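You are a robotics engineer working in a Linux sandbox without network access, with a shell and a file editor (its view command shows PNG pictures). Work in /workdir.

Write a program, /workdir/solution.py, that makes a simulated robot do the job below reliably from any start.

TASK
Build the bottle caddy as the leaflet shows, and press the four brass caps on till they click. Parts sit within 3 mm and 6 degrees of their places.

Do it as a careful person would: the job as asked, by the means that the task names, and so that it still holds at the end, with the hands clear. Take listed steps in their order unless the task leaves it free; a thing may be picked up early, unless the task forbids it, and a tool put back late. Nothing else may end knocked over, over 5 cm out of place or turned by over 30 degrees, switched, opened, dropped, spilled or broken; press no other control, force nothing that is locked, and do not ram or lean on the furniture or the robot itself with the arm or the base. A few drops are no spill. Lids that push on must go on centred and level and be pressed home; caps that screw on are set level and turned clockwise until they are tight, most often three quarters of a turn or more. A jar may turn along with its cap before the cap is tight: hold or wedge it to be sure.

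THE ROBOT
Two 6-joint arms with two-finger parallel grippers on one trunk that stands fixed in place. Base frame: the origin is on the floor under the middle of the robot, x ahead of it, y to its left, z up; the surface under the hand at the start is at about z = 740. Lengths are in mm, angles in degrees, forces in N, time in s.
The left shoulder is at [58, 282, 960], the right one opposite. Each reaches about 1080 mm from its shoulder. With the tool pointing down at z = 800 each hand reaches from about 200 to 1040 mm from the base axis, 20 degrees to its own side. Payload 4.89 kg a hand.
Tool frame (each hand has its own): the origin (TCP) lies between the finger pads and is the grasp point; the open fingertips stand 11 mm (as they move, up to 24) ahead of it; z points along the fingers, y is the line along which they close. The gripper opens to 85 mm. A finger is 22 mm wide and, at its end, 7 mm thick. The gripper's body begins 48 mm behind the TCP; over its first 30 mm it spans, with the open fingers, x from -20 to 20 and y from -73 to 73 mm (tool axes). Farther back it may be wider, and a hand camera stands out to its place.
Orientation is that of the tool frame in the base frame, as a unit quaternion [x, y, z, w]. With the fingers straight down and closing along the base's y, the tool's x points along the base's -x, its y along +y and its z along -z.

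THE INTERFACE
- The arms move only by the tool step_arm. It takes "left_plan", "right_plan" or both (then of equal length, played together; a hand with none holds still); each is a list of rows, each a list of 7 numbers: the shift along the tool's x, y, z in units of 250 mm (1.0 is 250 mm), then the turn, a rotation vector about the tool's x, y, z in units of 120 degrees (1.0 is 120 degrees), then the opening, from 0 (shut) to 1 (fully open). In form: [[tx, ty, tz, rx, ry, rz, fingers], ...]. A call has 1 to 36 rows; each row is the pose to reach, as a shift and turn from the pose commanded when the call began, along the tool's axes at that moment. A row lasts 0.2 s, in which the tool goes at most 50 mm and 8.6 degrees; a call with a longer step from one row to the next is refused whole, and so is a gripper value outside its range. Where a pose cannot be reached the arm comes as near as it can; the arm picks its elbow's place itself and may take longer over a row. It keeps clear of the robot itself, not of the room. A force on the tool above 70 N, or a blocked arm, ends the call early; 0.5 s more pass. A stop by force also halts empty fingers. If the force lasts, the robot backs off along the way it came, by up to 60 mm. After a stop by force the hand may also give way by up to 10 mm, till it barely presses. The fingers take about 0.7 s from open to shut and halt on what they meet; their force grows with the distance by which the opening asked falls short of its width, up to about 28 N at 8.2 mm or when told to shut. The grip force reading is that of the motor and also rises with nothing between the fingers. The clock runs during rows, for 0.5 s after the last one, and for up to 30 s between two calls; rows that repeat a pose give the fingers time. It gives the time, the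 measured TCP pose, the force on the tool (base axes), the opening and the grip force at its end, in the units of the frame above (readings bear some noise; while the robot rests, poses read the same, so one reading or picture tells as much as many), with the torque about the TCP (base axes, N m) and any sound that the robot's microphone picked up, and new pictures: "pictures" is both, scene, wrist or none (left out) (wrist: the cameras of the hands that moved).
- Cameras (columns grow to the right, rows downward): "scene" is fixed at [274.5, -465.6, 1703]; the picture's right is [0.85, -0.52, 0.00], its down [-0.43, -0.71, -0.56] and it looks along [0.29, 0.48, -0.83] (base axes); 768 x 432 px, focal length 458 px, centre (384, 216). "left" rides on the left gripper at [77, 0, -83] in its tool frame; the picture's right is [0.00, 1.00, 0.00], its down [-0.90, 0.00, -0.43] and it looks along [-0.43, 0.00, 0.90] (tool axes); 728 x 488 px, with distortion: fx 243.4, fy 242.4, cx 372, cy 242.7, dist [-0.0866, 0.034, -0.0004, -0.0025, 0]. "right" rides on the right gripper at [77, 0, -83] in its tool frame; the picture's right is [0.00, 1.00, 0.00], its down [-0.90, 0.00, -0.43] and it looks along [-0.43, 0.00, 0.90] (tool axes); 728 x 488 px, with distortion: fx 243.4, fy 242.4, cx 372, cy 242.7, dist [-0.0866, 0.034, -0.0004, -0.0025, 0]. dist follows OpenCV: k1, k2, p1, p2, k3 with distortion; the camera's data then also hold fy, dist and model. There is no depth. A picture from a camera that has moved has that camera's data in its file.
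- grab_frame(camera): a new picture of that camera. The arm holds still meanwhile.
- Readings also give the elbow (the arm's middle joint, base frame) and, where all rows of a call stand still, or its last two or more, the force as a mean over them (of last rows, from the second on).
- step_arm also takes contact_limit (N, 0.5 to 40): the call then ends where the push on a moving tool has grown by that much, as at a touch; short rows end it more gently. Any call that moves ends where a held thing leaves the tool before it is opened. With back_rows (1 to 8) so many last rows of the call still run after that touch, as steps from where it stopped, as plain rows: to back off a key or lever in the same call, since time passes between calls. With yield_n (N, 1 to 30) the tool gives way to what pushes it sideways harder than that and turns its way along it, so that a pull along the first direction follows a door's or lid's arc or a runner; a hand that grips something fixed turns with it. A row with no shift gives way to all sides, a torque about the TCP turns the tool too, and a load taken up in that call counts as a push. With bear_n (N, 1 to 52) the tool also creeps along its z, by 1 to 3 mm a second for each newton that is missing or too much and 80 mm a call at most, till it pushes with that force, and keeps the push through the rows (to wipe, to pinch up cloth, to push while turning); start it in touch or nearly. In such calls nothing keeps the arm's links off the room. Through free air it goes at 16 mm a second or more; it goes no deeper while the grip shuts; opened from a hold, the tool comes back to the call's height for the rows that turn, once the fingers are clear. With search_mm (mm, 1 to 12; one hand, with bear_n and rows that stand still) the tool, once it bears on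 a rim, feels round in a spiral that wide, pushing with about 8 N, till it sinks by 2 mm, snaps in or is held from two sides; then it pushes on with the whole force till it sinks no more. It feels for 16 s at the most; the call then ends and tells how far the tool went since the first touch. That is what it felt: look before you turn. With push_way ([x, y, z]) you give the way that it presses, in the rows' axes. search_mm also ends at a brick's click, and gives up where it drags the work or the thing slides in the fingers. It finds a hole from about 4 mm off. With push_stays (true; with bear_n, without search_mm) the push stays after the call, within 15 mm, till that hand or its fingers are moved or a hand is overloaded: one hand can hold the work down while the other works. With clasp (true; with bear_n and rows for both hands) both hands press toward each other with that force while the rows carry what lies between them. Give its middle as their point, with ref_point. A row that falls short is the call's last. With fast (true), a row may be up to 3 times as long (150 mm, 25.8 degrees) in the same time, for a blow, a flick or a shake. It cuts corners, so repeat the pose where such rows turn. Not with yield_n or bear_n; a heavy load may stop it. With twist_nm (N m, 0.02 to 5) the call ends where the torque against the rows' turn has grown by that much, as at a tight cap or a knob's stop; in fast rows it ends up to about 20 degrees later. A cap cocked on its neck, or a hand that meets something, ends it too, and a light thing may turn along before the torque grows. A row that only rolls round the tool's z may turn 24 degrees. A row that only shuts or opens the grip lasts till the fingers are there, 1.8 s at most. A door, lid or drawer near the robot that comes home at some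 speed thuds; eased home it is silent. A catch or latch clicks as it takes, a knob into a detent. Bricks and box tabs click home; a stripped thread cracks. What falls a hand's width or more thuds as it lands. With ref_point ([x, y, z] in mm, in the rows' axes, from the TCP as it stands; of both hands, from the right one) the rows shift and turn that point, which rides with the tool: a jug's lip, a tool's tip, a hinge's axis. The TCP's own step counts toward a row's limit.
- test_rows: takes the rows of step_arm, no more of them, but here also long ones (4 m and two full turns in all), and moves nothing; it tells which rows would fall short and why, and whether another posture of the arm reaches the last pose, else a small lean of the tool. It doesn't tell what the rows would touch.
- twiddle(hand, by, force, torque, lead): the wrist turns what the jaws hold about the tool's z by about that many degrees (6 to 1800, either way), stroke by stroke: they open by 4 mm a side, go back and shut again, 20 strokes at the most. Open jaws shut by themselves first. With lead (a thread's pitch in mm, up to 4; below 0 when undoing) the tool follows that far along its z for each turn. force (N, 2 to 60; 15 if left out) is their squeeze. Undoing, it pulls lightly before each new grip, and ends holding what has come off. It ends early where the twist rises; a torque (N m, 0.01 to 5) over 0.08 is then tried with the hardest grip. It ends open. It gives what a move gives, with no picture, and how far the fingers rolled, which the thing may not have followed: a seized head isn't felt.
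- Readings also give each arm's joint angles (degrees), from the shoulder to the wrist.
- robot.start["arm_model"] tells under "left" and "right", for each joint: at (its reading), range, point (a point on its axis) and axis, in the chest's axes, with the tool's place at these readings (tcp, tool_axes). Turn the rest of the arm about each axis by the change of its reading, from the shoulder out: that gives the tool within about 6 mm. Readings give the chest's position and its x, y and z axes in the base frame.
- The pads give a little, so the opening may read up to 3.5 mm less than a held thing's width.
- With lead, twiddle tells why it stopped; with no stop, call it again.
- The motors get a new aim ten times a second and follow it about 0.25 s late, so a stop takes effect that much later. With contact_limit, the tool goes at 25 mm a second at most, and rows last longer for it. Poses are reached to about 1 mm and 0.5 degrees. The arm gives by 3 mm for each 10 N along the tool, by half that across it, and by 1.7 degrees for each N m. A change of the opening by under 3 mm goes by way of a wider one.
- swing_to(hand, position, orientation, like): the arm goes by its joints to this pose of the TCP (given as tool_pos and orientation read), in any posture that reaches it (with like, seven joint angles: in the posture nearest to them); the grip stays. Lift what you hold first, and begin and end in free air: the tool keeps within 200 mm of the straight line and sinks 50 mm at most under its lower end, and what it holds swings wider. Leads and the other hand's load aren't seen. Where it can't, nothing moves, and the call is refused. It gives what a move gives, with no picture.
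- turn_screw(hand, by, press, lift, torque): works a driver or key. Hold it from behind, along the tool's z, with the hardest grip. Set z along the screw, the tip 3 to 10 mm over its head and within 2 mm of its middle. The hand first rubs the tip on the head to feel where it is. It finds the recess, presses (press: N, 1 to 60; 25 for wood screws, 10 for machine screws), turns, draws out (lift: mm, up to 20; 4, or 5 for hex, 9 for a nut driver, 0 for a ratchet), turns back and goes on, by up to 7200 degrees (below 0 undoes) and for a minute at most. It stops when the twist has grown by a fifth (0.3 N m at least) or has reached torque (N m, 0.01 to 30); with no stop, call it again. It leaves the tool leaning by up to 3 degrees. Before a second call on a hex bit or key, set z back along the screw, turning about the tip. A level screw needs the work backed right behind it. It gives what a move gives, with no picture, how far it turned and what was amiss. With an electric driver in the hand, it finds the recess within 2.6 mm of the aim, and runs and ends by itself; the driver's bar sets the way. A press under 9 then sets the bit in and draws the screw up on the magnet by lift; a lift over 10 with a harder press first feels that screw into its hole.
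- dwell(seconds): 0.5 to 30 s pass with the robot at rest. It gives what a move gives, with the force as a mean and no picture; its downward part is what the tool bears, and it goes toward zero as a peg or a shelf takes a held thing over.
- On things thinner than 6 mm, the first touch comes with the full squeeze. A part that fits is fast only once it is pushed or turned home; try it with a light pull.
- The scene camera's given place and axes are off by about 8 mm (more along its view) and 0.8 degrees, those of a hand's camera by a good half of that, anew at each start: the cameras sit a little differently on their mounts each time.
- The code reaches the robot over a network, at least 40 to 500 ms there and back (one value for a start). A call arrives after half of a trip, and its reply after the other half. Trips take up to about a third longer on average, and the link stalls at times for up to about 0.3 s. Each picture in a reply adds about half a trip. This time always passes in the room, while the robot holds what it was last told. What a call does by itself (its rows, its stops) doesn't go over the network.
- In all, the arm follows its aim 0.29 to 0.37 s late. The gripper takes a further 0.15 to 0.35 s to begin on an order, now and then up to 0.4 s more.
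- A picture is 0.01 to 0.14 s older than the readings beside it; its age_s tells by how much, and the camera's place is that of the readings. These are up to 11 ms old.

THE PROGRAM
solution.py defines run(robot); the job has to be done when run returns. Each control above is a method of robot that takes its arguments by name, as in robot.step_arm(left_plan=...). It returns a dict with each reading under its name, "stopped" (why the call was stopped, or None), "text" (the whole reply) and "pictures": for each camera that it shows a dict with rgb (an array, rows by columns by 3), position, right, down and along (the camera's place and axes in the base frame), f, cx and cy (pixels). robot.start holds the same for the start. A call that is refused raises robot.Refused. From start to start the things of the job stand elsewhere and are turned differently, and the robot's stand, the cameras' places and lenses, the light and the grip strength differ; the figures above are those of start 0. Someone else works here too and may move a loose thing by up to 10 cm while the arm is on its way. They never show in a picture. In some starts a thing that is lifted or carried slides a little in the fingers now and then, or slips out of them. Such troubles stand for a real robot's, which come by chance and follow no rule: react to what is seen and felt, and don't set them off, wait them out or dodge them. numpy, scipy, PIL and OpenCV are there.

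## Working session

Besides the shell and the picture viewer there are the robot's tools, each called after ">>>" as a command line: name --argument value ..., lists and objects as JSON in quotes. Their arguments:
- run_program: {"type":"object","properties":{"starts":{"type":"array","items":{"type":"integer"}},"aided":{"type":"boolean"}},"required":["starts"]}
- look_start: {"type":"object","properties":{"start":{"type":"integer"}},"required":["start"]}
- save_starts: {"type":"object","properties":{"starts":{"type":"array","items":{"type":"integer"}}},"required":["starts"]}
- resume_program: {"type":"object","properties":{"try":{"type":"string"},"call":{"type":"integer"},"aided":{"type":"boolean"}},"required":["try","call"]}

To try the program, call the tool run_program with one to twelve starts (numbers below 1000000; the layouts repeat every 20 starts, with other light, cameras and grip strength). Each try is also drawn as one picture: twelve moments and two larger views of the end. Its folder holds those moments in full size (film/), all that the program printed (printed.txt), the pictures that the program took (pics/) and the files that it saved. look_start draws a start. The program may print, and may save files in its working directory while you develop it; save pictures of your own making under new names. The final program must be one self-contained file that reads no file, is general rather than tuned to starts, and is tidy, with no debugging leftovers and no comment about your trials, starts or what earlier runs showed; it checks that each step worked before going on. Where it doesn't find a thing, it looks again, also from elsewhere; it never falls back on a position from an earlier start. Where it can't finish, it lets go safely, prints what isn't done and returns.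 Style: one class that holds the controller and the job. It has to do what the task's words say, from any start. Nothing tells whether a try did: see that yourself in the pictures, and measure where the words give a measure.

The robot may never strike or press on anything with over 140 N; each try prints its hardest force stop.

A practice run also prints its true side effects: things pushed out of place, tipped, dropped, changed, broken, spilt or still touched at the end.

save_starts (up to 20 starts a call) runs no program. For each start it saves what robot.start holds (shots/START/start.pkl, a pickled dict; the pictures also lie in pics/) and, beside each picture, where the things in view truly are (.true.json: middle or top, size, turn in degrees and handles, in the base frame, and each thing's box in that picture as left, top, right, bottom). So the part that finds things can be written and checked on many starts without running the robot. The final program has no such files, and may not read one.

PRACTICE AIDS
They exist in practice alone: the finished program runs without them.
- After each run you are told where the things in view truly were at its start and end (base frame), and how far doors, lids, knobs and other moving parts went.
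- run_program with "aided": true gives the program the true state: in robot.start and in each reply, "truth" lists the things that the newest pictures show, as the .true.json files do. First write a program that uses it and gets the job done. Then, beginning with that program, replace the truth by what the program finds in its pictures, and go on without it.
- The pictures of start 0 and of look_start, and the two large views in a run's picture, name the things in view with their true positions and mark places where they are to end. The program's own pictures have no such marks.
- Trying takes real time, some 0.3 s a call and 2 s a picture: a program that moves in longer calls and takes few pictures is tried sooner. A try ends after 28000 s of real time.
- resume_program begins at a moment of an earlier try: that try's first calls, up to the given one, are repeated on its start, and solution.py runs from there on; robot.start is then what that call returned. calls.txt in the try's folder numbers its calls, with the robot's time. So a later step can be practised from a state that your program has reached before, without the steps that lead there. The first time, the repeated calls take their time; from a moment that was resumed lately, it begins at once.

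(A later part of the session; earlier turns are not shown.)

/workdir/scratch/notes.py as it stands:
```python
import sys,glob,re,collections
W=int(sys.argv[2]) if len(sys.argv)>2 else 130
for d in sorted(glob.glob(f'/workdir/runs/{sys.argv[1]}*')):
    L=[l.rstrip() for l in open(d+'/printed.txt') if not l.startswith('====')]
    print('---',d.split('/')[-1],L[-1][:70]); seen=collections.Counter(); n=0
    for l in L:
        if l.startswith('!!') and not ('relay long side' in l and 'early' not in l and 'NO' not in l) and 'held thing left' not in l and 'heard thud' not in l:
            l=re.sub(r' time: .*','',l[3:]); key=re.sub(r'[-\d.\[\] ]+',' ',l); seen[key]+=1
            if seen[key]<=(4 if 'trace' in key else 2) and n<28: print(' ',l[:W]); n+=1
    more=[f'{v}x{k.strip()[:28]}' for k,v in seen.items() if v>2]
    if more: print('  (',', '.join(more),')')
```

```bash
cd /workdir && python3 scratch/notes.py 013 150
```

```text
--- 013_start80 The caddy is built and all four caps clicked.
  125.3 cal relay cap early 31s right [0 0 26] z[0.0 0.0 -1.0] t20 o34 c19.4 to [485 -200 740] yaw -90 tilt 0 c20.7
  1113.7 short rail stuck at 5.4
  1113.7 short rail slid [0.8 1.0 -3.1]
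--- 013_start82 The caddy is built and all four caps clicked.
  363.2 post TROUBLE the post slipped out of the fingers
  417.6 post trace post 11 views 52+8 [382 229 751] yaw 4 tilt 90 sup 0.82 n 574 41s truth off 1.2 tilt 90
  489.8 post trace post 11 views 60+8 [382 229 752] yaw 4 tilt 90 sup 0.84 n 708 30s truth off 0.5 tilt 90
  489.8 post relay post early 2s left [-0 -3 83] z[0.0 0.5 -0.9] t24 o38 c12.1 to [530 -100 760] yaw -90 tilt 0 c46.9 GIVER right [-0 -14 20] z[0.0 0.7 
  658.9 post trace post 11 views 76+8 [530 -99 759] yaw -90 tilt 0 sup 0.83 n 501 27s truth off 0.2 tilt 0
  725.8 post trace post 11 views 84+8 [530 -99 760] yaw -90 tilt 0 sup 0.83 n 873 30s truth off 0.2 tilt 0
  725.8 post in stand
  1714.8 cap not reached left [-25.4 -11.8 -1.4] [0.1 0.0 0.2] [420 520 1050] yaw 0 tilt 0
  1718.3 cap SWUNG left [420 520 1080] yaw 0 tilt 0
  ( 4xpost trace post views + yaw  )
--- 013_start83 The caddy is built and all four caps clicked.
  24.4 survey survey (-60, 70)
  795.9 long rail TROUBLE the long rail is not where it was
  839.0 long rail trace long rail 15 views 123+8 [500 -398 739] yaw -178 tilt 0 sup 0.94 n 1095 44s truth off 1.3 tilt 0
  907.5 long rail trace long rail 15 views 131+8 [500 -398 739] yaw -178 tilt 2 sup 0.87 n 1331 50s truth off 0.6 tilt 0
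--- 013_start84 The caddy is built and all four caps clicked.
  1015.6 short rail stuck at 14.0
--- 013_start85 The caddy is built and all four caps clicked.
  123.0 cal relay cap early 16s right [6 0 27] z[-0.3 0.0 -1.0] t20 o34 c30.6 to [410 -25 740] yaw 30 tilt 0 c31.7
  198.1 cal relay cap early 20s right [0 0 27] z[-0.3 0.0 -1.0] t20 o34 c29.1 to [460 0 740] yaw 30 tilt 0 c30.2
  268.6 divider stopped stopped in row 4 (left hand): the force on the tool passed its limit at 70 N (the readings [508 481 902] [420 -520 1050] 27.0 34
  270.9 divider stopped stopped in row 2 (left hand): the force on the tool passed its limit at 89 N (the readings [509 483 902] [419 -520 1050] 24.6 34
  274.7 divider TROUBLE the divider is not where it was
  344.9 divider trace divider 4 views 38+7 [510 246 751] yaw -180 tilt 0 sup 0.91 n 467 19s truth off 0.7 tilt 0
  385.6 divider not reached left [-0.0 -10.2 2.9] [-0.1 -0.2 -0.1] [510 278 881] yaw 90 tilt 13
  408.7 divider trace divider 4 views 45+8 [510 245 750] yaw -180 tilt 0 sup 0.91 n 812 21s truth off 1.0 tilt 0
  408.7 divider in rack
  606.5 post relay cap early 4s right [0 0 26] z[0.0 0.0 -1.0] t20 o34 c1.1 to [435 50 740] yaw 30 tilt 0 c2.2
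  ( 4xdivider stopped stopped in r )
--- 013_start89 The caddy is built and all four caps clicked.
  126.8 cal relay short rail early 9s right [74 0 26] z[-0.7 0.0 -0.7] t24 o29 c60.5 to [735 275 740] yaw -90 tilt 0 c70.7
  180.7 cal TROUBLE the fingers did not get hold of the short rail
  226.6 cal trace short rail 18 views 28+8 [600 -246 739] yaw 1 tilt 4 sup 0.95 n 760 21s truth off 0.6 tilt 0
  288.4 cal trace short rail 18 views 36+8 [600 -247 739] yaw -179 tilt 1 sup 0.91 n 923 20s truth off 0.7 tilt 0
  288.4 cal relay short rail early 5s right [-67 0 28] z[0.5 0.0 -0.9] t24 o29 c68.7 to [735 275 740] yaw 90 tilt 0 c71.8
  332.5 cal TROUBLE the fingers did not get hold of the short rail
  378.8 cal trace short rail 18 views 46+8 [600 -249 740] yaw 1 tilt 4 sup 0.94 n 909 23s truth off 1.1 tilt 0
  442.0 cal trace short rail 18 views 54+8 [600 -248 740] yaw -179 tilt 3 sup 0.89 n 961 27s truth off 0.9 tilt 0
  609.4 divider TROUBLE the divider slipped out of the fingers
  663.5 divider trace divider 5 views 78+8 [600 -45 752] yaw -180 tilt 0 sup 0.94 n 633 38s truth off 1.4 tilt 0
  727.5 divider trace divider 5 views 86+8 [601 -45 752] yaw -180 tilt 0 sup 0.92 n 717 28s truth off 1.4 tilt 0
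  727.5 divider in base seated
  1629.0 cap TROUBLE the fingers did not get hold of the cap
  1670.3 cap trace cap 22 views 197+8 [457 -120 741] yaw -0 tilt 1 sup 0.86 n 296 11s
  1723.7 cap trace cap 22 views 205+8 [457 -120 740] yaw 2 tilt 1 sup 0.90 n 318 13s
  1723.7 cap relay cap early 8s right [-0 0 27] z[0.3 0.0 -1.0] t20 o34 c25.6 to [410 -25 740] yaw 30 tilt 0 c26.7
  1978.7 cap TROUBLE the cap slipped out of the fingers
  2030.0 cap trace cap 20 views 237+8 [580 -276 750] yaw -122 tilt 87 sup 0.93 n 258 7s
  2084.4 cap trace cap 20 views 245+8 [580 -276 749] yaw -120 tilt 88 sup 0.88 n 309 6s
  2084.4 cap relay cap early 3s right [-18 0 18] z[0.9 0.0 -0.5] t20 o34 c30.2 to [410 -50 747] yaw -90 tilt 0 c31.6
  2119.3 cap no watcher
  ( 3xcal relay short rail early s, 4xcal trace short rail views +, 6xcap trace cap views + yaw ti )
--- 013_start93 The caddy is built and all four caps clicked.
  113.8 cal relay short rail early 5s left [11 0 25] z[0.0 0.0 -1.0] t24 o38 c20.7 to [610 -125 740] yaw 180 tilt 0 c30.5
  182.3 cal relay cap early 3s right [0 0 26] z[0.0 0.0 -1.0] t20 o34 c1.6 to [510 25 740] yaw -90 tilt 0 c2.8
  879.5 long rail TROUBLE the long rail is not where it was
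  923.2 long rail trace long rail 16 views 123+8 [698 -214 739] yaw -177 tilt 1 sup 0.96 n 1111 39s truth off 1.3 tilt 0
  985.2 long rail trace long rail 16 views 131+8 [698 -214 739] yaw -177 tilt 2 sup 0.86 n 1341 57s truth off 0.8 tilt 0
  1090.2 long rail not reached right [6.1 -3.7 -7.9] [-0.1 -0.0 -0.9] [583 137 923] yaw 92 tilt 0
--- 013_start94 !! WATCHDOG
  30.9 survey survey (-60, 70)
  431.1 post stuck at 15.6
  451.6 post stuck at 15.4
  543.6 post TROUBLE the post did not go in
  547.8 post relay post early 0s right [0 -2 76] z[0.0 -0.0 -1.0] t24 o0 c0.0 to [590 -200 760] yaw 180 tilt 0 c6.7
  576.3 post slid [-0.5 13.3 -0.9]
  629.8 post trace post 14 views 77+8 [589 -201 759] yaw 180 tilt 0 sup 0.83 n 580 42s truth off 0.6 tilt 0
  701.8 post trace post 14 views 85+8 [590 -201 759] yaw -180 tilt 0 sup 0.84 n 958 40s truth off 0.6 tilt 0
  701.8 post in stand
  890.5 post TROUBLE the post slipped out of the fingers
  936.8 post trace post 11 views 109+8 [432 -133 751] yaw 145 tilt 90 sup 0.83 n 685 62s truth off 1.1 tilt 90
  1006.7 post trace post 11 views 117+8 [431 -133 752] yaw 144 tilt 91 sup 0.75 n 691 64s truth off 1.0 tilt 90
  1006.7 post relay post early 4s left [0 0 76] z[0.0 0.0 -1.0] t24 o38 c1.6 to [470 -200 760] yaw -90 tilt 0 c33.6 GIVER right [-0 -15 52] z[0.0 1.0 0.
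  1091.1 post TROUBLE the fingers did not get hold of the post
  1094.7 post relay post early 0s left [0 0 76] z[0.0 0.0 -1.0] t24 o38 c9.6 to [470 -200 760] yaw -90 tilt 0 c13.9 GIVER right [0 -14 53] z[0.0 1.0 0.3
  1270.5 post in stand
  1388.4 long side slid [-0.3 3.1 1.4]
  1564.7 short side slid [-0.4 4.4 0.4]
  1750.4 long rail not reached right [6.4 7.2 -3.2] [0.0 -0.1 -0.1] [699 -465 809] yaw -14 tilt 0
  1826.5 long rail TROUBLE the long rail slipped out of the fingers
  1878.0 long rail trace long rail 15 views 214+8 [568 -413 755] yaw -12 tilt 178 sup 0.92 n 1065 16s truth off 0.8 tilt 180
  1942.5 long rail trace long rail 15 views 222+8 [568 -413 755] yaw -8 tilt 178 sup 0.97 n 1269 16s truth off 0.8 tilt 180
  1942.5 long rail relay long rail early 34s right [-41 0 26] z[0.7 0.0 -0.7] t24 o38 c21.1 to [735 -375 740] yaw 45 tilt 0 c67.6 GIVER left [-11 0 -12]
  2001.9 long rail no way at first left [557 -413 802] yaw -7 tilt 30
  2023.6 long rail SWUNG left [420 520 1097] yaw 0 tilt 0
  2141.7 long rail trace long rail 15 views 238+7 [735 -378 739] yaw 45 tilt 3 sup 0.96 n 1237 14s truth off 0.8 tilt 0
  2203.9 long rail trace long rail 15 views 245+8 [735 -378 740] yaw -135 tilt 2 sup 0.87 n 1381 17s truth off 0.5 tilt 0
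  2243.0 long rail TROUBLE the long rail slipped out of the fingers
  ( 7xpost stuck at, 6xpost trace post views + yaw , 12xlong rail trace long rail vi, 3xlong rail relay long rail ea )
--- 013_start95 The caddy is built and all four caps clicked.
  941.9 long rail not reached right [-9.1 0.4 -7.5] [-0.1 0.1 -0.1] [670 -437 865] yaw 19 tilt 0
  947.4 long rail TROUBLE the long rail is not where it was
  994.2 long rail trace long rail 16 views 114+7 [672 -374 739] yaw 30 tilt 0 sup 0.98 n 1216 29s truth off 1.0 tilt 0
  1061.5 long rail trace long rail 16 views 121+8 [673 -374 740] yaw 30 tilt 1 sup 0.89 n 1469 57s truth off 0.8 tilt 0
--- 013_start96 The caddy is built and all four caps clicked.
  388.2 post TROUBLE the post slipped out of the fingers
  396.0 post not reached right [-2.0 -2.1 -17.1] [0.0 0.1 -0.2] [620 -109 958] yaw 1 tilt 1
  435.3 post trace post 13 views 58+8 [639 -123 772] yaw 20 tilt 90 sup 0.89 n 962 39s truth off 1.0 tilt 90
  505.4 post trace post 13 views 66+8 [640 -123 772] yaw 110 tilt 90 sup 0.87 n 805 54s truth off 0.5 tilt 90
  505.4 post relay post early 3s left [0 0 76] z[0.0 0.0 -1.0] t24 o38 c1.6 to [520 -200 760] yaw -90 tilt 0 c37.6 GIVER right [15 0 52] z[-1.0 0.0 0.3]
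  653.6 post trace post 13 views 82+8 [521 -201 760] yaw -90 tilt 0 sup 0.86 n 549 39s truth off 0.6 tilt 0
  720.1 post trace post 13 views 90+8 [521 -200 760] yaw -90 tilt 0 sup 0.83 n 682 51s truth off 0.7 tilt 0
  720.1 post in stand
  1251.5 long rail stuck at 11.4
  1251.5 long rail slid [2.3 -1.4 -5.8]
  1484.7 cap stuck at 10.9
  ( 4xpost trace post views + yaw  )
--- 013_start98 The caddy is built and all four caps clicked.
  703.3 short side TROUBLE the post is not where it was
  709.3 short side relay short side early 0s left [0 -0 75] z[-0.0 0.0 -1.0] t6 o0 c0.0 to [510 282 750] yaw 180 tilt 0 c9.1
  774.6 short side trace short side 7 views 103+8 [511 282 750] yaw -180 tilt 0 sup 0.88 n 667 49s truth off 0.8 tilt 0
  839.2 short side trace short side 7 views 111+8 [511 282 750] yaw 180 tilt 0 sup 0.94 n 689 42s truth off 0.8 tilt 0
  839.2 short side in rack
  900.2 short side trace post 11 views 119+8 [484 -73 760] yaw 18 tilt 0 sup 0.67 n 545 42s truth off 0.4 tilt 0
  966.8 short side trace post 11 views 127+8 [483 -73 759] yaw 18 tilt 0 sup 0.74 n 605 69s truth off 0.5 tilt 0
  966.8 short side in base seated
  1438.4 cap slid [-6.0 13.4 -2.6]
  1525.4 cap TROUBLE the cap did not go in
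  1530.4 cap relay cap early 1s right [-5 0 41] z[-0.0 0.0 -1.0] t20 o0 c0.0 to [360 -25 740] yaw 30 tilt 0 c1.1
  1593.5 cap trace cap 19 views 208+8 [360 -25 741] yaw -0 tilt 1 sup 0.81 n 298 8s
  1639.6 cap trace cap 19 views 216+8 [360 -25 741] yaw -2 tilt 0 sup 0.94 n 306 9s
--- 013_start99 The caddy is built and all four caps clicked.
  936.0 long rail TROUBLE the long rail is not where it was
  985.2 long rail trace long rail 16 views 116+8 [691 -447 739] yaw 2 tilt 5 sup 0.80 n 1224 41s truth off 1.1 tilt 0
  1053.7 long rail trace long rail 16 views 124+8 [691 -446 739] yaw -178 tilt 2 sup 0.85 n 1510 43s truth off 0.6 tilt 0
```

```bash
cd /workdir && n=$(grep -n "268.6 divider stopped" runs/013_start85/printed.txt | cut -d: -f1); sed -n "$((n-22)),$((n+16))p" runs/013_start85/printed.txt | cut -c1-210; grep "thing" runs/013_start85/printed.txt | head -12
```

```text
    r 222.4 2 [329.7 -425.2 767.5] yaw 0.0 d [-0.1 -1.2 -0.0] F [0.2 -0.5 -0.5] w 34.2    5
    r 224.8 2 [329.7 -425.2 767.4] yaw 0.0 d [-0.1 -1.2 -0.1] F [0.0 -0.1 -0.1] w 19.4    
    r 226.5 4 [329.2 -424.2 801.8] yaw 0.0 d [-0.6 -0.2 -0.7] F [-0.2 0.3 -0.7] w 19.4    
    r 232.5 23 [460.2 -0.3 813.5] yaw 29.9 d [-0.2 -0.5 1.2] F [0.6 -1.3 0.5] w 19.4    
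    l 237.9 22 [581.8 145.6 964.8] yaw -129.7 d [-0.4 -0.0 -0.2] F [-0.4 0.3 0.5] w 85.3    
  view 32 right
  view 33 left
  grip 1 0 d [-0.1 0.0 -0.0 -0.0 0.1 -0.0] n 25 sup 0.94
  INSERT cap
    r 240.3 2 [460.3 -0.0 771.0] yaw 29.9 d [-0.1 -0.2 0.7] F [0.0 0.8 -0.3] w 19.4 rel [-0.1 -0.2 3.7 -0.0 -0.3 -0.1]   
    r 241.8 3 [460.3 -0.0 771.0] yaw 29.9 d [-0.1 -0.2 0.7] F [0.0 -0.1 -0.3] w 19.4 rel [-0.2 -0.1 3.7 0.0 -0.1 -0.1]   
    r 243.7 9 [460.1 -0.1 767.5] yaw 29.9 d [-0.3 -0.3 5.9] F [0.6 -1.1 0.1] w 19.4 rel [-0.4 -0.1 0.2 0.0 -0.1 -0.1] CONTACT  4
  INSERTED 6
    r 246.2 6 [460.0 -0.1 767.5] yaw 29.9 d [-0.1 0.0 0.0] F [0.0 -0.1 0.1] w 22.4    
    r 248.0 2 [460.0 -0.1 767.5] yaw 29.9 d [-0.1 0.0 0.0] F [-0.0 0.0 -0.0] w 34.1    
    r 249.9 5 [475.4 8.6 835.6] yaw 29.9 d [-0.3 -0.2 0.4] F [-0.1 0.1 -0.1] w 34.1    
== INSTALL divider [-38 0 -6] t 249.9
    r 256.0 24 [419.5 -519.6 1050.6] yaw 0.1 d [-0.5 0.4 0.6] F [-0.2 -0.8 0.1] w 34.1    
    l 262.5 27 [507.0 433.5 936.9] yaw 0.5 d [-3.1 -0.8 1.0] F [-1.1 0.7 -1.0] w 85.3    
    l 268.6 2 [507.2 444.7 940.9] yaw 0.5 d [-2.9 10.4 5.0] F [-2.4 29.5 6.8] w 28.0    
  view 34 left
  measure divider 4 d [0.1 1.5 0.0 0.2 -0.0 0.8] n 134 sup 0.04 UNSEEN 
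!! 268.6 divider stopped stopped in row 4 (left hand): the force on the tool passed its limit at 70 N (the readings [508 481 902] [420 -520 1050] 27.0 34.1
    l 270.9 4 [508.5 481.4 901.8] yaw 0.0 d [-1.6 -22.9 20.9] F [-0.9 -19.3 4.9] w 27.0  stopped in row 4 (left hand): the force on the tool passed its limit at 70 N (the readings are from after the stop); the 
!! 270.9 divider stopped stopped in row 2 (left hand): the force on the tool passed its limit at 89 N (the readings [509 483 902] [419 -520 1050] 24.6 34.1
    l 272.7 2 [508.9 482.7 901.5] yaw -0.1 d [-1.2 -21.6 20.6] F [-1.0 -19.6 5.1] w 24.6  stopped in row 2 (left hand): the force on the tool passed its limit at 89 N (the readings are from after the stop); the
    l 274.7 2 [508.9 489.9 901.7] yaw -0.1 d [-1.2 -14.4 -9.2] F [1.4 -55.7 -14.5] w 33.9   {'stops so far': '2, the hardest at 89 N'} 
  view 35 left
  measure divider 4 d [-1.5 -20.7 0.4 -0.2 -0.1 -1.3] n 228 sup 0.21 UNSEEN 
!! 274.7 divider TROUBLE the divider is not where it was
Trouble: the divider is not where it was.
!! 274.7 divider stopped stopped in row 5 (left hand): the force on the tool passed its limit at 77 N (the readings [520 445 943] [419 -519 1052] 26.7 34.1
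    l 277.1 8 [519.6 445.0 942.9] yaw 0.3 d [-20.4 191.7 -77.1] F [-1.0 32.1 1.2] w 26.7  stopped in row 5 (left hand): the force on the tool passed its limit at 77 N (the readings are from after the stop); the
!! 277.1 divider stopped stopped in row 3 (left hand): the force on the tool passed its limit at 71 N (the readings [520 445 949] [419 -519 1052] 25.9 34.1
    l 278.4 7 [520.2 444.7 948.8] yaw 0.2 d [-19.8 191.4 -131.2] F [-0.3 28.7 -1.2] w 25.9  stopped in row 3 (left hand): the force on the tool passed its limit at 71 N (the readings are from after the stop); t
    l 280.8 7 [700.3 386.4 1019.4] yaw -0.1 d [0.3 -6.9 -0.6] F [0.3 0.0 0.3] w 19.8   {'stops so far': '4, the hardest at 89 N'} 
  view 36 left
    l 283.7 7 [539.3 527.4 1017.8] yaw -0.1 d [-0.7 -5.9 -2.2] F [0.1 0.7 0.0] w 19.8   {'stops so far': '4, the hardest at 89 N'} 
  view 37 left
  thing 0 leaflet [785.9 51.4 740.0 3.1]
  thing 1 base [601.6 47.9 759.7 -74.5]
  thing 2 rack [510.0 393.3 740.0 -90.0]
  thing 3 stand [510.0 -150.0 740.0 0.0]
  thing 4 divider [510.1 504.3 750.0 -0.0]
  thing 5 divider [510.1 467.3 750.0 -0.0]
  thing 6 short side [510.1 430.3 750.0 -0.0]
  thing 7 short side [510.0 393.3 750.0 -0.0]
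  thing 8 long side [510.0 356.3 750.0 -0.0]
  thing 9 long side [510.0 319.3 750.0 -0.0]
  thing 10 handle [510.0 282.4 750.0 -0.0]
  thing 11 post [420.0 -150.0 760.0 90.0]
```

```bash
cd /workdir && grep '!!' runs/013_start94/printed.txt | awk '$2>2200' | cut -c1-210;  n=$(grep -n "431.1 post stuck" runs/013_start94/printed.txt | cut -d: -f1); sed -n "$((n-42)),$((n+26))p" runs/013_start94/printed.txt | grep -v "^  view" | cut -c1-170
```

```text
!! 2203.9 long rail trace long rail 15 views 245+8 [735 -378 740] yaw -135 tilt 2 sup 0.87 n 1381 17s truth off 0.5 tilt 0
!! 2239.8 long rail heard thud 2243.0
!! 2243.0 long rail TROUBLE the long rail slipped out of the fingers
!! 2294.5 long rail trace long rail 15 views 255+8 [545 -118 744] yaw 175 tilt 21 sup 0.49 n 1226 20s truth off 0.8 tilt 90
!! 2360.5 long rail trace long rail 15 views 263+8 [545 -108 751] yaw 175 tilt 90 sup 0.97 n 1203 20s truth off 0.9 tilt 90
!! 2360.5 long rail relay long rail early 190s right [15 -0 26] z[0.0 0.0 -1.0] t24 o38 c1.3 to [660 -400 740] yaw 180 tilt 0 c35.1 GIVER left [-32 -16 8] z[0.5 0.9 -0.0] t16 o30 c17.8
!! 2416.0 long rail TROUBLE the fingers did not get hold of the long rail
!! 2457.5 long rail trace long rail 15 views 273+8 [544 -119 746] yaw -5 tilt 7 sup 0.57 n 1303 16s truth off 4.2 tilt 90
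!! 2519.3 long rail trace long rail 15 views 281+8 [544 -121 747] yaw -5 tilt 1 sup 0.44 n 1209 16s truth off 5.7 tilt 90
!! 2578.3 long rail trace long rail 15 views 289+8 [544 -120 760] yaw -5 tilt 160 sup 0.52 n 1323 16s truth off 1.4 tilt 90
!! 2639.6 long rail trace long rail 15 views 297+8 [544 -121 764] yaw -5 tilt 178 sup 0.46 n 1199 16s truth off 6.3 tilt 90
!! 2696.2 long rail trace long rail 15 views 305+8 [543 -120 759] yaw -6 tilt 158 sup 0.57 n 1142 12s truth off 1.6 tilt 90
!! 2753.6 long rail trace long rail 15 views 313+8 [545 -108 751] yaw -5 tilt 90 sup 0.96 n 1205 14s truth off 0.8 tilt 90
!! 2753.6 long rail neighbour gone cap 22
!! 2811.5 long rail trace cap 22 views 321+8 [569 -146 749] yaw -180 tilt 100 sup 0.74 n 211 5s 
!! 2863.0 long rail trace cap 22 views 329+8 [562 -146 740] yaw 1 tilt 2 sup 0.83 n 302 6s 
!! 2863.0 long rail relay long rail early 176s right [-15 0 26] z[0.0 0.0 -1.0] t24 o38 c1.5 to [660 -400 740] yaw 0 tilt 0 c42.5 GIVER left [-55 16 8] z[0.5 -0.9 0.0] t16 o30 c19.1
!! WATCHDOG
  INSERTED 20
    r 373.8 6 [682.9 124.7 836.2] yaw 85.7 d [0.1 0.0 0.0] F [0.0 0.0 0.3] w 27.3    
    r 375.6 2 [682.9 124.7 836.2] yaw 85.7 d [0.1 0.0 0.0] F [-0.1 0.1 -0.1] w 38.0    
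    r 377.5 5 [684.3 123.3 906.8] yaw 85.7 d [1.7 -0.0 0.6] F [0.0 0.2 -0.3] w 38.0    
  measure base 1 d [-0.8 0.0 -0.0 -0.0 0.0 -0.2] n 400 sup 0.85  
  measure post 13 d [0.1 -0.0 -0.6 0.2 0.0 0.1] n 136 sup 0.88  vs seat [0.1 -0.0 -0.6 0.2 0.0 0.1]
== INSTALL post [117 -80 0] t 377.5
    l 384.1 22 [420.6 520.8 1046.2] yaw -0.1 d [0.6 0.8 -3.8] F [0.5 0.2 -0.9] w 84.9    
    r 387.5 12 [650.3 -200.0 984.7] yaw 0.2 d [0.6 0.5 -0.2] F [-0.2 0.3 0.4] w 38.0    
  measure post 14 d [0.3 -0.1 -0.0 -0.1 -0.1 -0.9] n 91 sup 0.81  
    r 389.6 3 [649.8 -200.1 931.1] yaw -0.8 d [-0.0 0.1 1.2] F [-1.1 0.1 0.2] w 38.0    
  measure post 14 d [-0.1 0.3 -0.1 -0.3 -0.1 -0.2] n 232 sup 0.86  
    r 391.5 2 [650.5 -199.9 905.5] yaw -0.8 d [0.7 0.3 0.7] F [0.6 -0.3 0.0] w 38.0    
    r 395.4 3 [652.0 -199.7 836.2] yaw -0.8 d [2.2 0.5 0.4] F [0.4 -0.9 -0.1] w 38.0    5
    r 397.4 2 [652.1 -199.8 836.2] yaw -1.3 d [2.3 0.4 0.4] F [-0.1 0.1 0.1] w 24.2    
    r 399.2 4 [651.6 -200.1 869.9] yaw -1.3 d [1.8 0.1 -0.9] F [-0.1 0.3 -0.2] w 24.2    
    r 402.6 12 [679.4 33.7 917.8] yaw -3.8 d [1.7 -0.4 -1.1] F [-0.0 0.5 -0.3] w 24.2    
     truth of load in tool axes [-0.0 0.2 15.0] tilt 2 own tilt 0.1 
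  measure base 1 d [0.7 0.6 0.0 0.0 0.0 0.2] n 593 sup 0.87  
    l 407.6 16 [607.8 140.3 946.8] yaw -70.1 d [-0.4 -0.5 1.1] F [-0.3 0.0 0.4] w 84.9    
  grip 1 0 d [-0.6 -0.0 0.2 0.0 0.8 -0.0] n 192 sup 0.82
     truth of load in tool axes [-0.0 0.4 15.1] tilt 2 own tilt 0.1 after update
    r 410.4 6 [674.2 -35.4 870.1] yaw -3.8 d [0.4 -0.6 -0.8] F [0.6 -0.2 0.1] w 24.2    
     truth of load in tool axes [-0.2 0.2 15.3] tilt 2 own tilt 0.1 
  measure base 1 d [0.2 -0.1 -0.0 0.0 0.0 -0.0] n 1093 sup 0.81  
    l 412.5 2 [608.6 139.1 946.8] yaw -70.1 d [0.3 -1.6 1.1] F [-0.3 0.7 -0.4] w 84.9    
  grip 1 0 d [-0.1 -0.0 -0.5 0.0 0.8 -0.0] n 65 sup 0.81
     truth of load in tool axes [-0.5 0.3 15.8] tilt 2 own tilt 0.8 after update
  INSERT post
    r 414.4 2 [674.4 -35.1 851.4] yaw -3.8 d [0.5 -0.2 -0.0] F [-1.2 0.4 -0.4] w 24.2 rel [0.0 -0.6 16.0 -0.1 -0.1 0.2]   
    r 415.9 3 [674.5 -35.1 851.3] yaw -3.8 d [0.6 -0.2 -0.1] F [-0.9 -0.6 0.1] w 24.2 rel [0.0 -0.7 15.9 -0.1 -0.1 0.2]   
    r 417.4 8 [674.5 -34.9 851.3] yaw -3.8 d [0.6 0.0 7.7] F [-0.5 0.0 0.5] w 24.2 rel [0.2 -0.7 15.9 -0.1 -0.1 0.2] CONTACT  4
    r 419.2 4 [674.9 -34.6 851.4] yaw -3.8 d [0.4 0.3 1.6] F [-2.4 -1.3 2.4] w 24.2 rel [0.4 -0.9 16.0 0.1 -0.0 0.2]   
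    r 425.1 25 [674.1 -35.0 851.3] yaw -3.8 d [-0.4 -0.1 1.5] F [0.1 -0.3 3.8] w 24.2 rel [0.1 -0.5 15.9 -0.2 -0.1 0.2]   
    r 431.1 25 [673.6 -35.4 851.0] yaw -3.8 d [-0.9 -0.5 1.2] F [-1.0 -0.2 4.4] w 24.2 rel [-0.3 0.2 15.6 -0.1 -0.1 0.2]   
!! 431.1 post stuck at 15.6
     truth of load in tool axes [-0.5 0.2 14.7] tilt 1 own tilt 0.1 
  grip 1 0 d [-0.5 -0.0 -0.3 0.0 0.5 -0.0] n 66 sup 0.81
     truth of load in tool axes [-0.5 0.2 14.7] tilt 1 own tilt 0.1 after update
    r 433.4 2 [674.5 -35.7 853.3] yaw -3.8 d [0.0 -0.8 -0.5] F [-1.7 0.4 -0.6] w 24.2 rel [-0.4 -0.4 17.9 0.2 -0.2 0.2]   
    r 434.8 2 [674.1 -35.3 851.4] yaw -3.8 d [0.2 -0.4 -0.0] F [-1.3 -0.5 -1.0] w 24.2 rel [-0.2 -0.3 16.0 -0.1 -0.1 0.2]   
    r 436.3 3 [674.1 -35.4 851.5] yaw -3.8 d [0.2 -0.5 0.1] F [-0.3 -0.0 -0.1] w 24.2 rel [-0.3 -0.3 16.1 -0.1 -0.1 0.2]   
    r 438.0 8 [674.0 -35.3 851.1] yaw -3.8 d [0.1 -0.4 7.7] F [-0.6 0.6 1.1] w 24.2 rel [-0.2 -0.4 15.7 -0.2 -0.1 0.2] CONTACT  4
    r 439.7 4 [674.0 -35.3 851.1] yaw -3.8 d [0.0 0.0 1.5] F [-0.3 -0.1 2.2] w 24.2 rel [-0.2 -0.4 15.7 -0.2 -0.1 0.2]   
    r 445.6 25 [674.0 -35.0 851.1] yaw -3.8 d [0.0 0.3 1.5] F [-0.0 0.7 2.8] w 24.2 rel [-0.1 -0.4 15.6 -0.2 -0.0 0.2]   
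    r 451.6 25 [673.2 -35.5 850.8] yaw -3.8 d [-0.8 -0.2 1.2] F [-1.3 0.4 5.2] w 24.2 rel [-0.6 0.5 15.4 -0.1 -0.0 0.2]   
!! 451.6 post stuck at 15.4
     truth of load in tool axes [-0.9 0.4 14.5] tilt 0 own tilt 0.1 
  grip 1 0 d [-0.3 -0.0 -0.5 0.0 0.3 -0.0] n 65 sup 0.80
     truth of load in tool axes [-0.9 0.4 14.5] tilt 0 own tilt 0.1 after update
    r 453.9 2 [673.9 -34.9 852.9] yaw -3.8 d [-0.1 0.4 -0.7] F [-0.2 -0.2 -0.3] w 24.2 rel [-0.1 -0.1 17.5 -0.1 0.1 0.2]   
    r 455.2 2 [673.1 -35.0 851.0] yaw -3.8 d [0.4 -0.2 -0.4] F [-1.0 0.8 0.6] w 24.2 rel [-0.3 0.7 15.6 -0.1 0.1 0.2]   
    r 456.8 3 [673.2 -35.1 851.1] yaw -3.8 d [0.5 -0.3 -0.3] F [0.0 0.0 -0.5] w 24.2 rel [-0.4 0.6 15.7 -0.1 0.1 0.2]   
    r 458.4 8 [673.2 -35.0 850.8] yaw -3.8 d [0.5 -0.2 7.0] F [0.4 0.5 0.3] w 24.2 rel [-0.3 0.6 15.4 -0.1 0.1 0.2] CONTACT  4
    r 460.1 4 [673.2 -35.0 850.8] yaw -3.8 d [0.0 0.0 1.5] F [-0.2 -0.4 2.3] w 24.2 rel [-0.3 0.6 15.4 -0.1 0.1 0.2]   
    r 466.1 25 [672.7 -34.8 850.7] yaw -3.8 d [-0.5 0.2 1.4] F [0.8 0.6 3.0] w 24.2 rel [0.0 0.9 15.2 -0.2 -0.0 0.2]   
    r 472.0 25 [672.6 -35.0 850.6] yaw -3.7 d [-0.6 0.0 1.4] F [-1.7 -0.0 3.8] w 24.2 rel [-0.3 1.6 15.2 0.3 0.1 0.3]   
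!! 472.0 post stuck at 15.2
```

```bash
cd /workdir; wc src/*.py; cat build.sh; cat src/a_geometry.py
```

```text
   352   1885  14081 src/a_geometry.py
   135   1127   7774 src/b2_design.py
   207   1436  11977 src/b3_stray.py
   279   2071  15325 src/b_vision.py
   277   1763  15728 src/c_motion.py
   739   4779  42143 src/d_job.py
    53    191   3535 src/dev_drop.py
   149    609  10095 src/dev_log.py
     6      7     93 src/z_run.py
  2197  13868 120751 total
cd /workdir/src; cat a_geometry.py b_vision.py b2_design.py b3_stray.py c_motion.py d_job.py "$@" > ../solution.py; cd ..; python3 -c "import solution"
"""Builds the bottle caddy of the leaflet with two arms.

Every part has a known shape. It is found by fitting that shape's edges to the
pictures of the hand cameras, which are first calibrated on the caddy's base.
Poses are 4 x 4 matrices; lengths are in mm, angles in degrees, forces in N.
"""
from functools import lru_cache
from itertools import combinations, islice, product
from types import SimpleNamespace

import cv2
import numpy as np
from scipy.ndimage import distance_transform_edt, gaussian_filter1d
from scipy.spatial import ConvexHull, cKDTree
from scipy.spatial.transform import Rotation

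TABLE = 740.0
HANDS = ("left", "right")
OTHER = {"left": "right", "right": "left"}
SIDE = {"left": 1, "right": -1}
SQUARE = ((-1, -1), (1, -1), (1, 1), (-1, 1))


# ---------------------------------------------------------------- poses

def pose(position=(0, 0, 0), yaw=0.0, pitch=0.0, roll=0.0):
    matrix = np.eye(4)
    matrix[:3, :3] = Rotation.from_euler("ZYX", [yaw, pitch, roll], degrees=True).as_matrix()
    matrix[:3, 3] = position
    return matrix


def nudge(delta):
    """The pose given by a shift and a rotation vector."""
    matrix = np.eye(4)
    matrix[:3, :3] = Rotation.from_rotvec(delta[3:6], degrees=True).as_matrix()
    matrix[:3, 3] = delta[:3]
    return matrix


def inverse(matrix):
    return np.linalg.inv(matrix)


def offset(start, end):
    """Shift and rotation vector from one pose to another, in the axes of the first."""
    step = inverse(start) @ end
    return np.r_[step[:3, 3], Rotation.from_matrix(step[:3, :3]).as_rotvec(degrees=True)]


def placed(matrix, points):
    return np.asarray(points, float) @ matrix[:3, :3].T + matrix[:3, 3]


def shifted(matrix, shift):
    return pose(shift) @ matrix


def raised(matrix, height):
    return pose((0, 0, height)) @ matrix


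def backed(tool, distance):
    return tool @ pose((0, 0, -distance))


def yaw_of(matrix):
    """The turn about the vertical that is left once the tilt is taken out."""
    return np.degrees(np.arctan2(matrix[1, 0] - matrix[0, 1], matrix[0, 0] + matrix[1, 1]))


def tilt_of(matrix):
    return np.degrees(np.arccos(np.clip(matrix[2, 2], -1, 1)))


def wrapped(angle):
    return (angle + 180) % 360 - 180


def levelled(matrix):
    return pose(matrix[:3, 3], yaw_of(matrix))


def length(vector):
    return float(np.linalg.norm(vector))


def unit(vectors):
    return vectors / (np.linalg.norm(vectors, axis=-1, keepdims=True) + 1e-12)


DOWN = np.diag([-1.0, 1.0, -1.0, 1.0])
MOUNT = pose((76.85, 0, -83.07), pitch=-25.44) @ pose(yaw=90)


def hand_pose(position, yaw=0.0, pitch=0.0, roll=0.0):
    """Fingers down and the camera behind them; a positive pitch points them ahead."""
    return pose(position, yaw, -pitch, roll) @ DOWN


def looking_at(point, azimuth, distance, rise):
    """The hand's pose for a view of a point from a side and from above, clear of the fingers."""
    tool = hand_pose((0, 0, 0), azimuth + 180, np.degrees(np.arctan2(distance, rise)) - 20)
    eye = point + placed(pose(yaw=azimuth), (distance, 0, rise))
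    return shifted(tool, eye - (tool @ MOUNT)[:3, 3])


# ---------------------------------------------------------------- shapes

def box(x, y, z):
    """Corners of a box; each side is a half width or a (from, to) pair."""
    return np.array(list(product(*[s if np.ndim(s) else (-s, s) for s in (x, y, z)])), float)


def slab(outline, half):
    """Corners of an (x, z) outline that is given a thickness along y."""
    return np.array([(x, y, z) for x, z in outline for y in (-half, half)], float)


def lathe(profile, count=48):
    """Points of a (radius, z) profile that is turned about z."""
    angles = np.linspace(0, 2 * np.pi, count, endpoint=False)
    return np.array([(r * np.cos(a), r * np.sin(a), z) for r, z in profile for a in angles])


def loop(points):
    points = np.asarray(points, float)
    return list(zip(points, np.roll(points, -1, 0)))


def rectangle(x, y, half_x, half_y, z):
    return loop([(x + i * half_x, y + j * half_y, z) for i, j in SQUARE])


def prism(points, shift):
    """Edges of a flat outline that is swept along a shift."""
    points = np.asarray(points, float)
    return loop(points) + loop(points + shift) + [(p, p + shift) for p in points]


def board(outline, half):
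    return prism([(x, -half, z) for x, z in outline], (0, 2 * half, 0))


def mirrored(half_outline):
    return half_outline + [(-x, z) for x, z in reversed(half_outline)]


def solid(corners):
    """A convex body, as its corners and the planes of its faces."""
    hull = ConvexHull(corners)
    return SimpleNamespace(corners=corners[hull.vertices], planes=np.unique(hull.equations.round(4), axis=0),
                           triangles=corners[hull.simplices])


def skin(solids, spacing):
    """Points that cover the surface of some bodies."""
    points = []
    for a, b, c in np.concatenate([body.triangles for body in solids]):
        n = int(max(length(b - a), length(c - a), length(c - b)) / spacing) + 1
        i, j = np.nonzero(np.add.outer(np.arange(n + 1), np.arange(n + 1)) <= n)
        points.append(a + np.outer(i, b - a) / n + np.outer(j, c - a) / n)
    points = np.concatenate(points)
    first = np.unique(np.round(points / (0.6 * spacing)), axis=0, return_index=True)[1]
    return np.concatenate([points[first]] + [body.corners for body in solids])


def along_edges(edges, spacing=3.0, inset=1.5):
    """Points on edges, clear of their ends, and the edges' directions there."""
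    points, directions = [np.zeros((0, 3))], [np.zeros((0, 3))]
    for a, b in edges:
        size = length(b - a)
        count = int((size - 2 * inset) / spacing) + 1
        steps = np.linspace(inset, size - inset, count) / size if count > 1 else [0.5]
        points.append(a + np.outer(steps, b - a))
        directions.append(np.tile((b - a) / size, (len(steps), 1)))
    return np.concatenate(points), np.concatenate(directions)


def shape(bodies, edges=(), rounds=(), spacing=8.0):
    """bodies hide and bump; edges, and the contours of the rounds, are what pictures show."""
    solids = [solid(np.asarray(corners, float)) for corners in bodies]
    points, directions = along_edges(edges)
    return SimpleNamespace(solids=solids, corners=np.concatenate([body.corners for body in solids]),
                           middle=solids[0].corners.mean(0), skin=skin(solids, spacing),
                           edges=np.array(edges), points=points, directions=directions, rounds=rounds)


# The origin of the base is the middle of its top, that of a post the middle of its
# shoulder, with the grooves toward +x and +y, and that of the rest the middle of the foot.
BASE_HEIGHT, POST_HEIGHT, DOWEL_TOP, TENON, RAIL_HEIGHT = 20.0, 90.0, 116.0, 13.0, 16.0
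POST_X, POST_Y, DIVIDER_X, GROOVE_DEPTH = 117.0, 80.0, 38.0, 6.5
CAP_RADIUS, CAP_HEIGHT = 10.0, 18.5


def block_shape(half_x, half_y, height):
    corners = [(i * half_x, j * half_y, 0) for i, j in SQUARE]
    return shape([box(half_x, half_y, (0, height))], prism(corners, (0, 0, height)))


def base_shape():
    edges = prism([(i * 133.6, j * 96.6, 0) for i, j in SQUARE], (0, 0, -BASE_HEIGHT))
    for side in (-1, 1):
        edges += rectangle(side * DIVIDER_X, 0, 3.8, 76.9, 0)
        edges += rectangle(side * POST_X, POST_Y, 6.8, 6.8, 0) + rectangle(side * POST_X, -POST_Y, 6.8, 6.8, 0)
    return shape([box(133.6, 96.6, (-BASE_HEIGHT, 0))], edges)


def post_shape():
    section = [(-12, -12), (12, -12), (12, -3.6), (6, -3.6), (6, 3.6), (12, 3.6), (12, 12),
               (3.6, 12), (3.6, 6), (-3.6, 6), (-3.6, 12), (-12, 12)]
    edges = prism([(x, y, 0) for x, y in section], (0, 0, POST_HEIGHT))
    edges += [(np.array([x, y, 0.0]), np.array([x, y, 2 - TENON])) for x in (-6, 6) for y in (-6, 6)]
    edges += rectangle(0, 0, 4, 4, -TENON)
    dowel = [(4, POST_HEIGHT), (4, DOWEL_TOP - 1.5), (2.8, DOWEL_TOP)]
    tenon = np.r_[box(6, 6, (2 - TENON, 0)), box(4, 4, (-TENON, 0))]
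    return shape([box(12, 12, (0, POST_HEIGHT)), lathe(dowel, 8), tenon], edges, [lathe(dowel)])


def panel_shape(half, height, notch=()):
    return shape([box(half, 3, (0, height))], board(mirrored([(half, 0), (half, height), *notch]), 3))


def handle_shape():
    upper = [(101, 89), (63, 188), (52, 200)]
    outline = mirrored([(34.5, 0), (34.5, 35), (41.5, 35), (41.5, 0), (113, 0), (113, 89), *upper])
    hole = mirrored([(38, 151), (43, 156), (43, 172), (38, 177)])
    return shape([box(113, 4.5, (0, 89)), slab(mirrored(upper), 4.5)], board(outline, 4.5) + board(hole, 4.5))


def rail_shape(span, lap_below):
    """A rail whose ends are half as high as its middle, with a hole in each."""
    low, high = (0, 8) if lap_below else (8, 16)
    side = ([(span + 12, 0), (span + 12, 8), (span - 12.5, 8), (span - 12.5, 16)] if lap_below else
            [(span - 12.5, 0), (span - 12.5, 8), (span + 12, 8), (span + 12, 16)])
    edges = board(mirrored(side), 12)
    for x, z in product((-span, span), (low, high)):
        edges += loop(lathe([(4.6, z)], 16) + (x, 0, 0))
    return shape([box(span - 12.5, 12, (0, 16)), box(span + 12, 12, (low, high))], edges)


def cap_shape():
    """A short cylinder with a dome on top and a hole below."""
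    dome = [(CAP_RADIUS * np.cos(a), CAP_HEIGHT - 8 + 8 * np.sin(a)) for a in np.linspace(0, 1.45, 7)]
    profile = [(CAP_RADIUS, 0)] + dome
    underside = loop(lathe([(CAP_RADIUS, 0)], 20)) + loop(lathe([(4, 0)], 12))
    return shape([lathe(profile[:2] + profile[4::3], 12)], underside, [lathe(profile)])


def leaflet_shape():
    """A sheet that leans back on a prop, from its foot toward +x."""
    sheet = [(0, -210, 0), (0, 210, 0), (148.5, 210, 257), (148.5, -210, 257)]
    return shape([slab([(0, 0), (148.5, 257), (200, 0)], 210)], loop(sheet))


SHAPES = {
    "base": base_shape(),
    "divider": panel_shape(76, 77, [(5, 77), (5, 41)]),
    "post": post_shape(),
    "long side": panel_shape(110, 89),
    "short side": panel_shape(73, 89),
    "handle": handle_shape(),
    "long rail": rail_shape(POST_X, True),
    "short rail": rail_shape(POST_Y, False),
    "cap": cap_shape(),
    "rack": block_shape(131, 50, 31),
    "stand": block_shape(115, 18, 20),
    "leaflet": leaflet_shape(),
    "finished caddy": shape([box(130, 93, (0, DOWEL_TOP + 10)), box(113, 5, (0, 200))]),
}


def finger_tip(width):
    """How far the fingertips stand ahead of the TCP at an opening."""
    return np.sqrt(57.15 ** 2 - (width / 2 - 5) ** 2) - 33


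def depth_of(form, grasp):
    """How far a part reaches in between the fingers."""
    points = placed(inverse(grasp), form.skin)
    return finger_tip(20) - points[np.abs(points[:, 0]) < 16, 2].min(initial=20)


@lru_cache(maxsize=None)
def gripper_shape(width):
    """The hand in its tool frame; its last body is the camera."""
    inner, tip = width / 2, finger_tip(width)
    elbow = (61 + 12 * (width / 85) ** 2, -64 - 14 * width / 85)
    bodies = [box(16, 24, (-97, -48)), lathe([(39, -95), (39, -170), (46, -172), (46, -290)], 12),
              box((-56, -28), 20, (-126, -80))]
    for side in (-1, 1):
        link = [(14, inner, tip - 38), (14, inner + 14, tip - 38), (14, inner + 27, tip - 45),
                (14, *elbow), (14, elbow[0], elbow[1] - 12), (20, inner + 3, tip - 62), (20, 7, -88), (20, 30, -100)]
        bodies.append(np.r_[box(11, (inner, inner + 7), (tip - 38, tip)),
                            box(11, (inner, inner + 13), (tip - 38, tip - 6))] * (1, side, 1))
        bodies.append([(i * x, side * y, z) for x, y, z in link for i in (-1, 1)])
    bodies.append(slab([(38, -128), (70, -88), (90, -68), (104, -68), (120, -150), (38, -150)], 21))
    return shape(bodies, spacing=6.0)


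def bodies_of(form, matrix):
    """The bodies of a shape, put at a pose."""
    back = inverse(matrix)
    return [SimpleNamespace(corners=placed(matrix, body.corners), planes=body.planes @ back) for body in form.solids]


def compound(pieces):
    """One shape out of several, each at a pose."""
    return SimpleNamespace(solids=[body for form, matrix in pieces for body in bodies_of(form, matrix)],
                           points=np.concatenate([placed(matrix, form.points) for form, matrix in pieces]),
                           directions=np.concatenate([form.directions @ matrix[:3, :3].T for form, matrix in pieces]),
                           rounds=[placed(matrix, cloud) for form, matrix in pieces for cloud in form.rounds])


def gap(points, bodies, most=40.0):
    """The least distance from points to bodies, negative inside; no more than most."""
    low, high = points.min(0) - most, points.max(0) + most
    least = most
    for body in bodies:
        start, end = body.corners.min(0), body.corners.max(0)
        if (start < high).all() and (end > low).all():
            near = points[((points > start - most) & (points < end + most)).all(1)]
            if len(near):
                by_planes = (near @ body.planes[:, :3].T + body.planes[:, 3]).max(1)
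                by_bounds = np.linalg.norm(np.maximum(0, np.maximum(start - near, near - end)), axis=1)
                least = min(least, np.where(by_bounds > 0, np.maximum(by_planes, by_bounds), by_planes).min())
    return least


def clearance(points, bodies, most=40.0):
    """The gap between points and the table or some bodies."""
    return min(gap(points, bodies, most), points[:, 2].min() - TABLE)


def encloses(body, points):
    return (points @ body.planes[:, :3].T + body.planes[:, 3]).max() < 0


def hidden(eye, points, bodies, margin):
    """Which points lie behind the bodies, grown by a margin, as seen from the eye."""
    covered = np.zeros(len(points), bool)
    rays = points - eye
    for body in bodies:
        room = margin - (body.planes[:, :3] @ eye + body.planes[:, 3])
        rate = rays @ body.planes[:, :3].T
        rate[np.abs(rate) < 1e-9] = 1e-9
        share = room / rate
        enter = np.where(rate < 0, share, 0).max(1)
        leave = np.where(rate > 0, share, 1).min(1)
        covered |= np.maximum(enter, 0) < np.minimum(leave, 1)
    return covered
```

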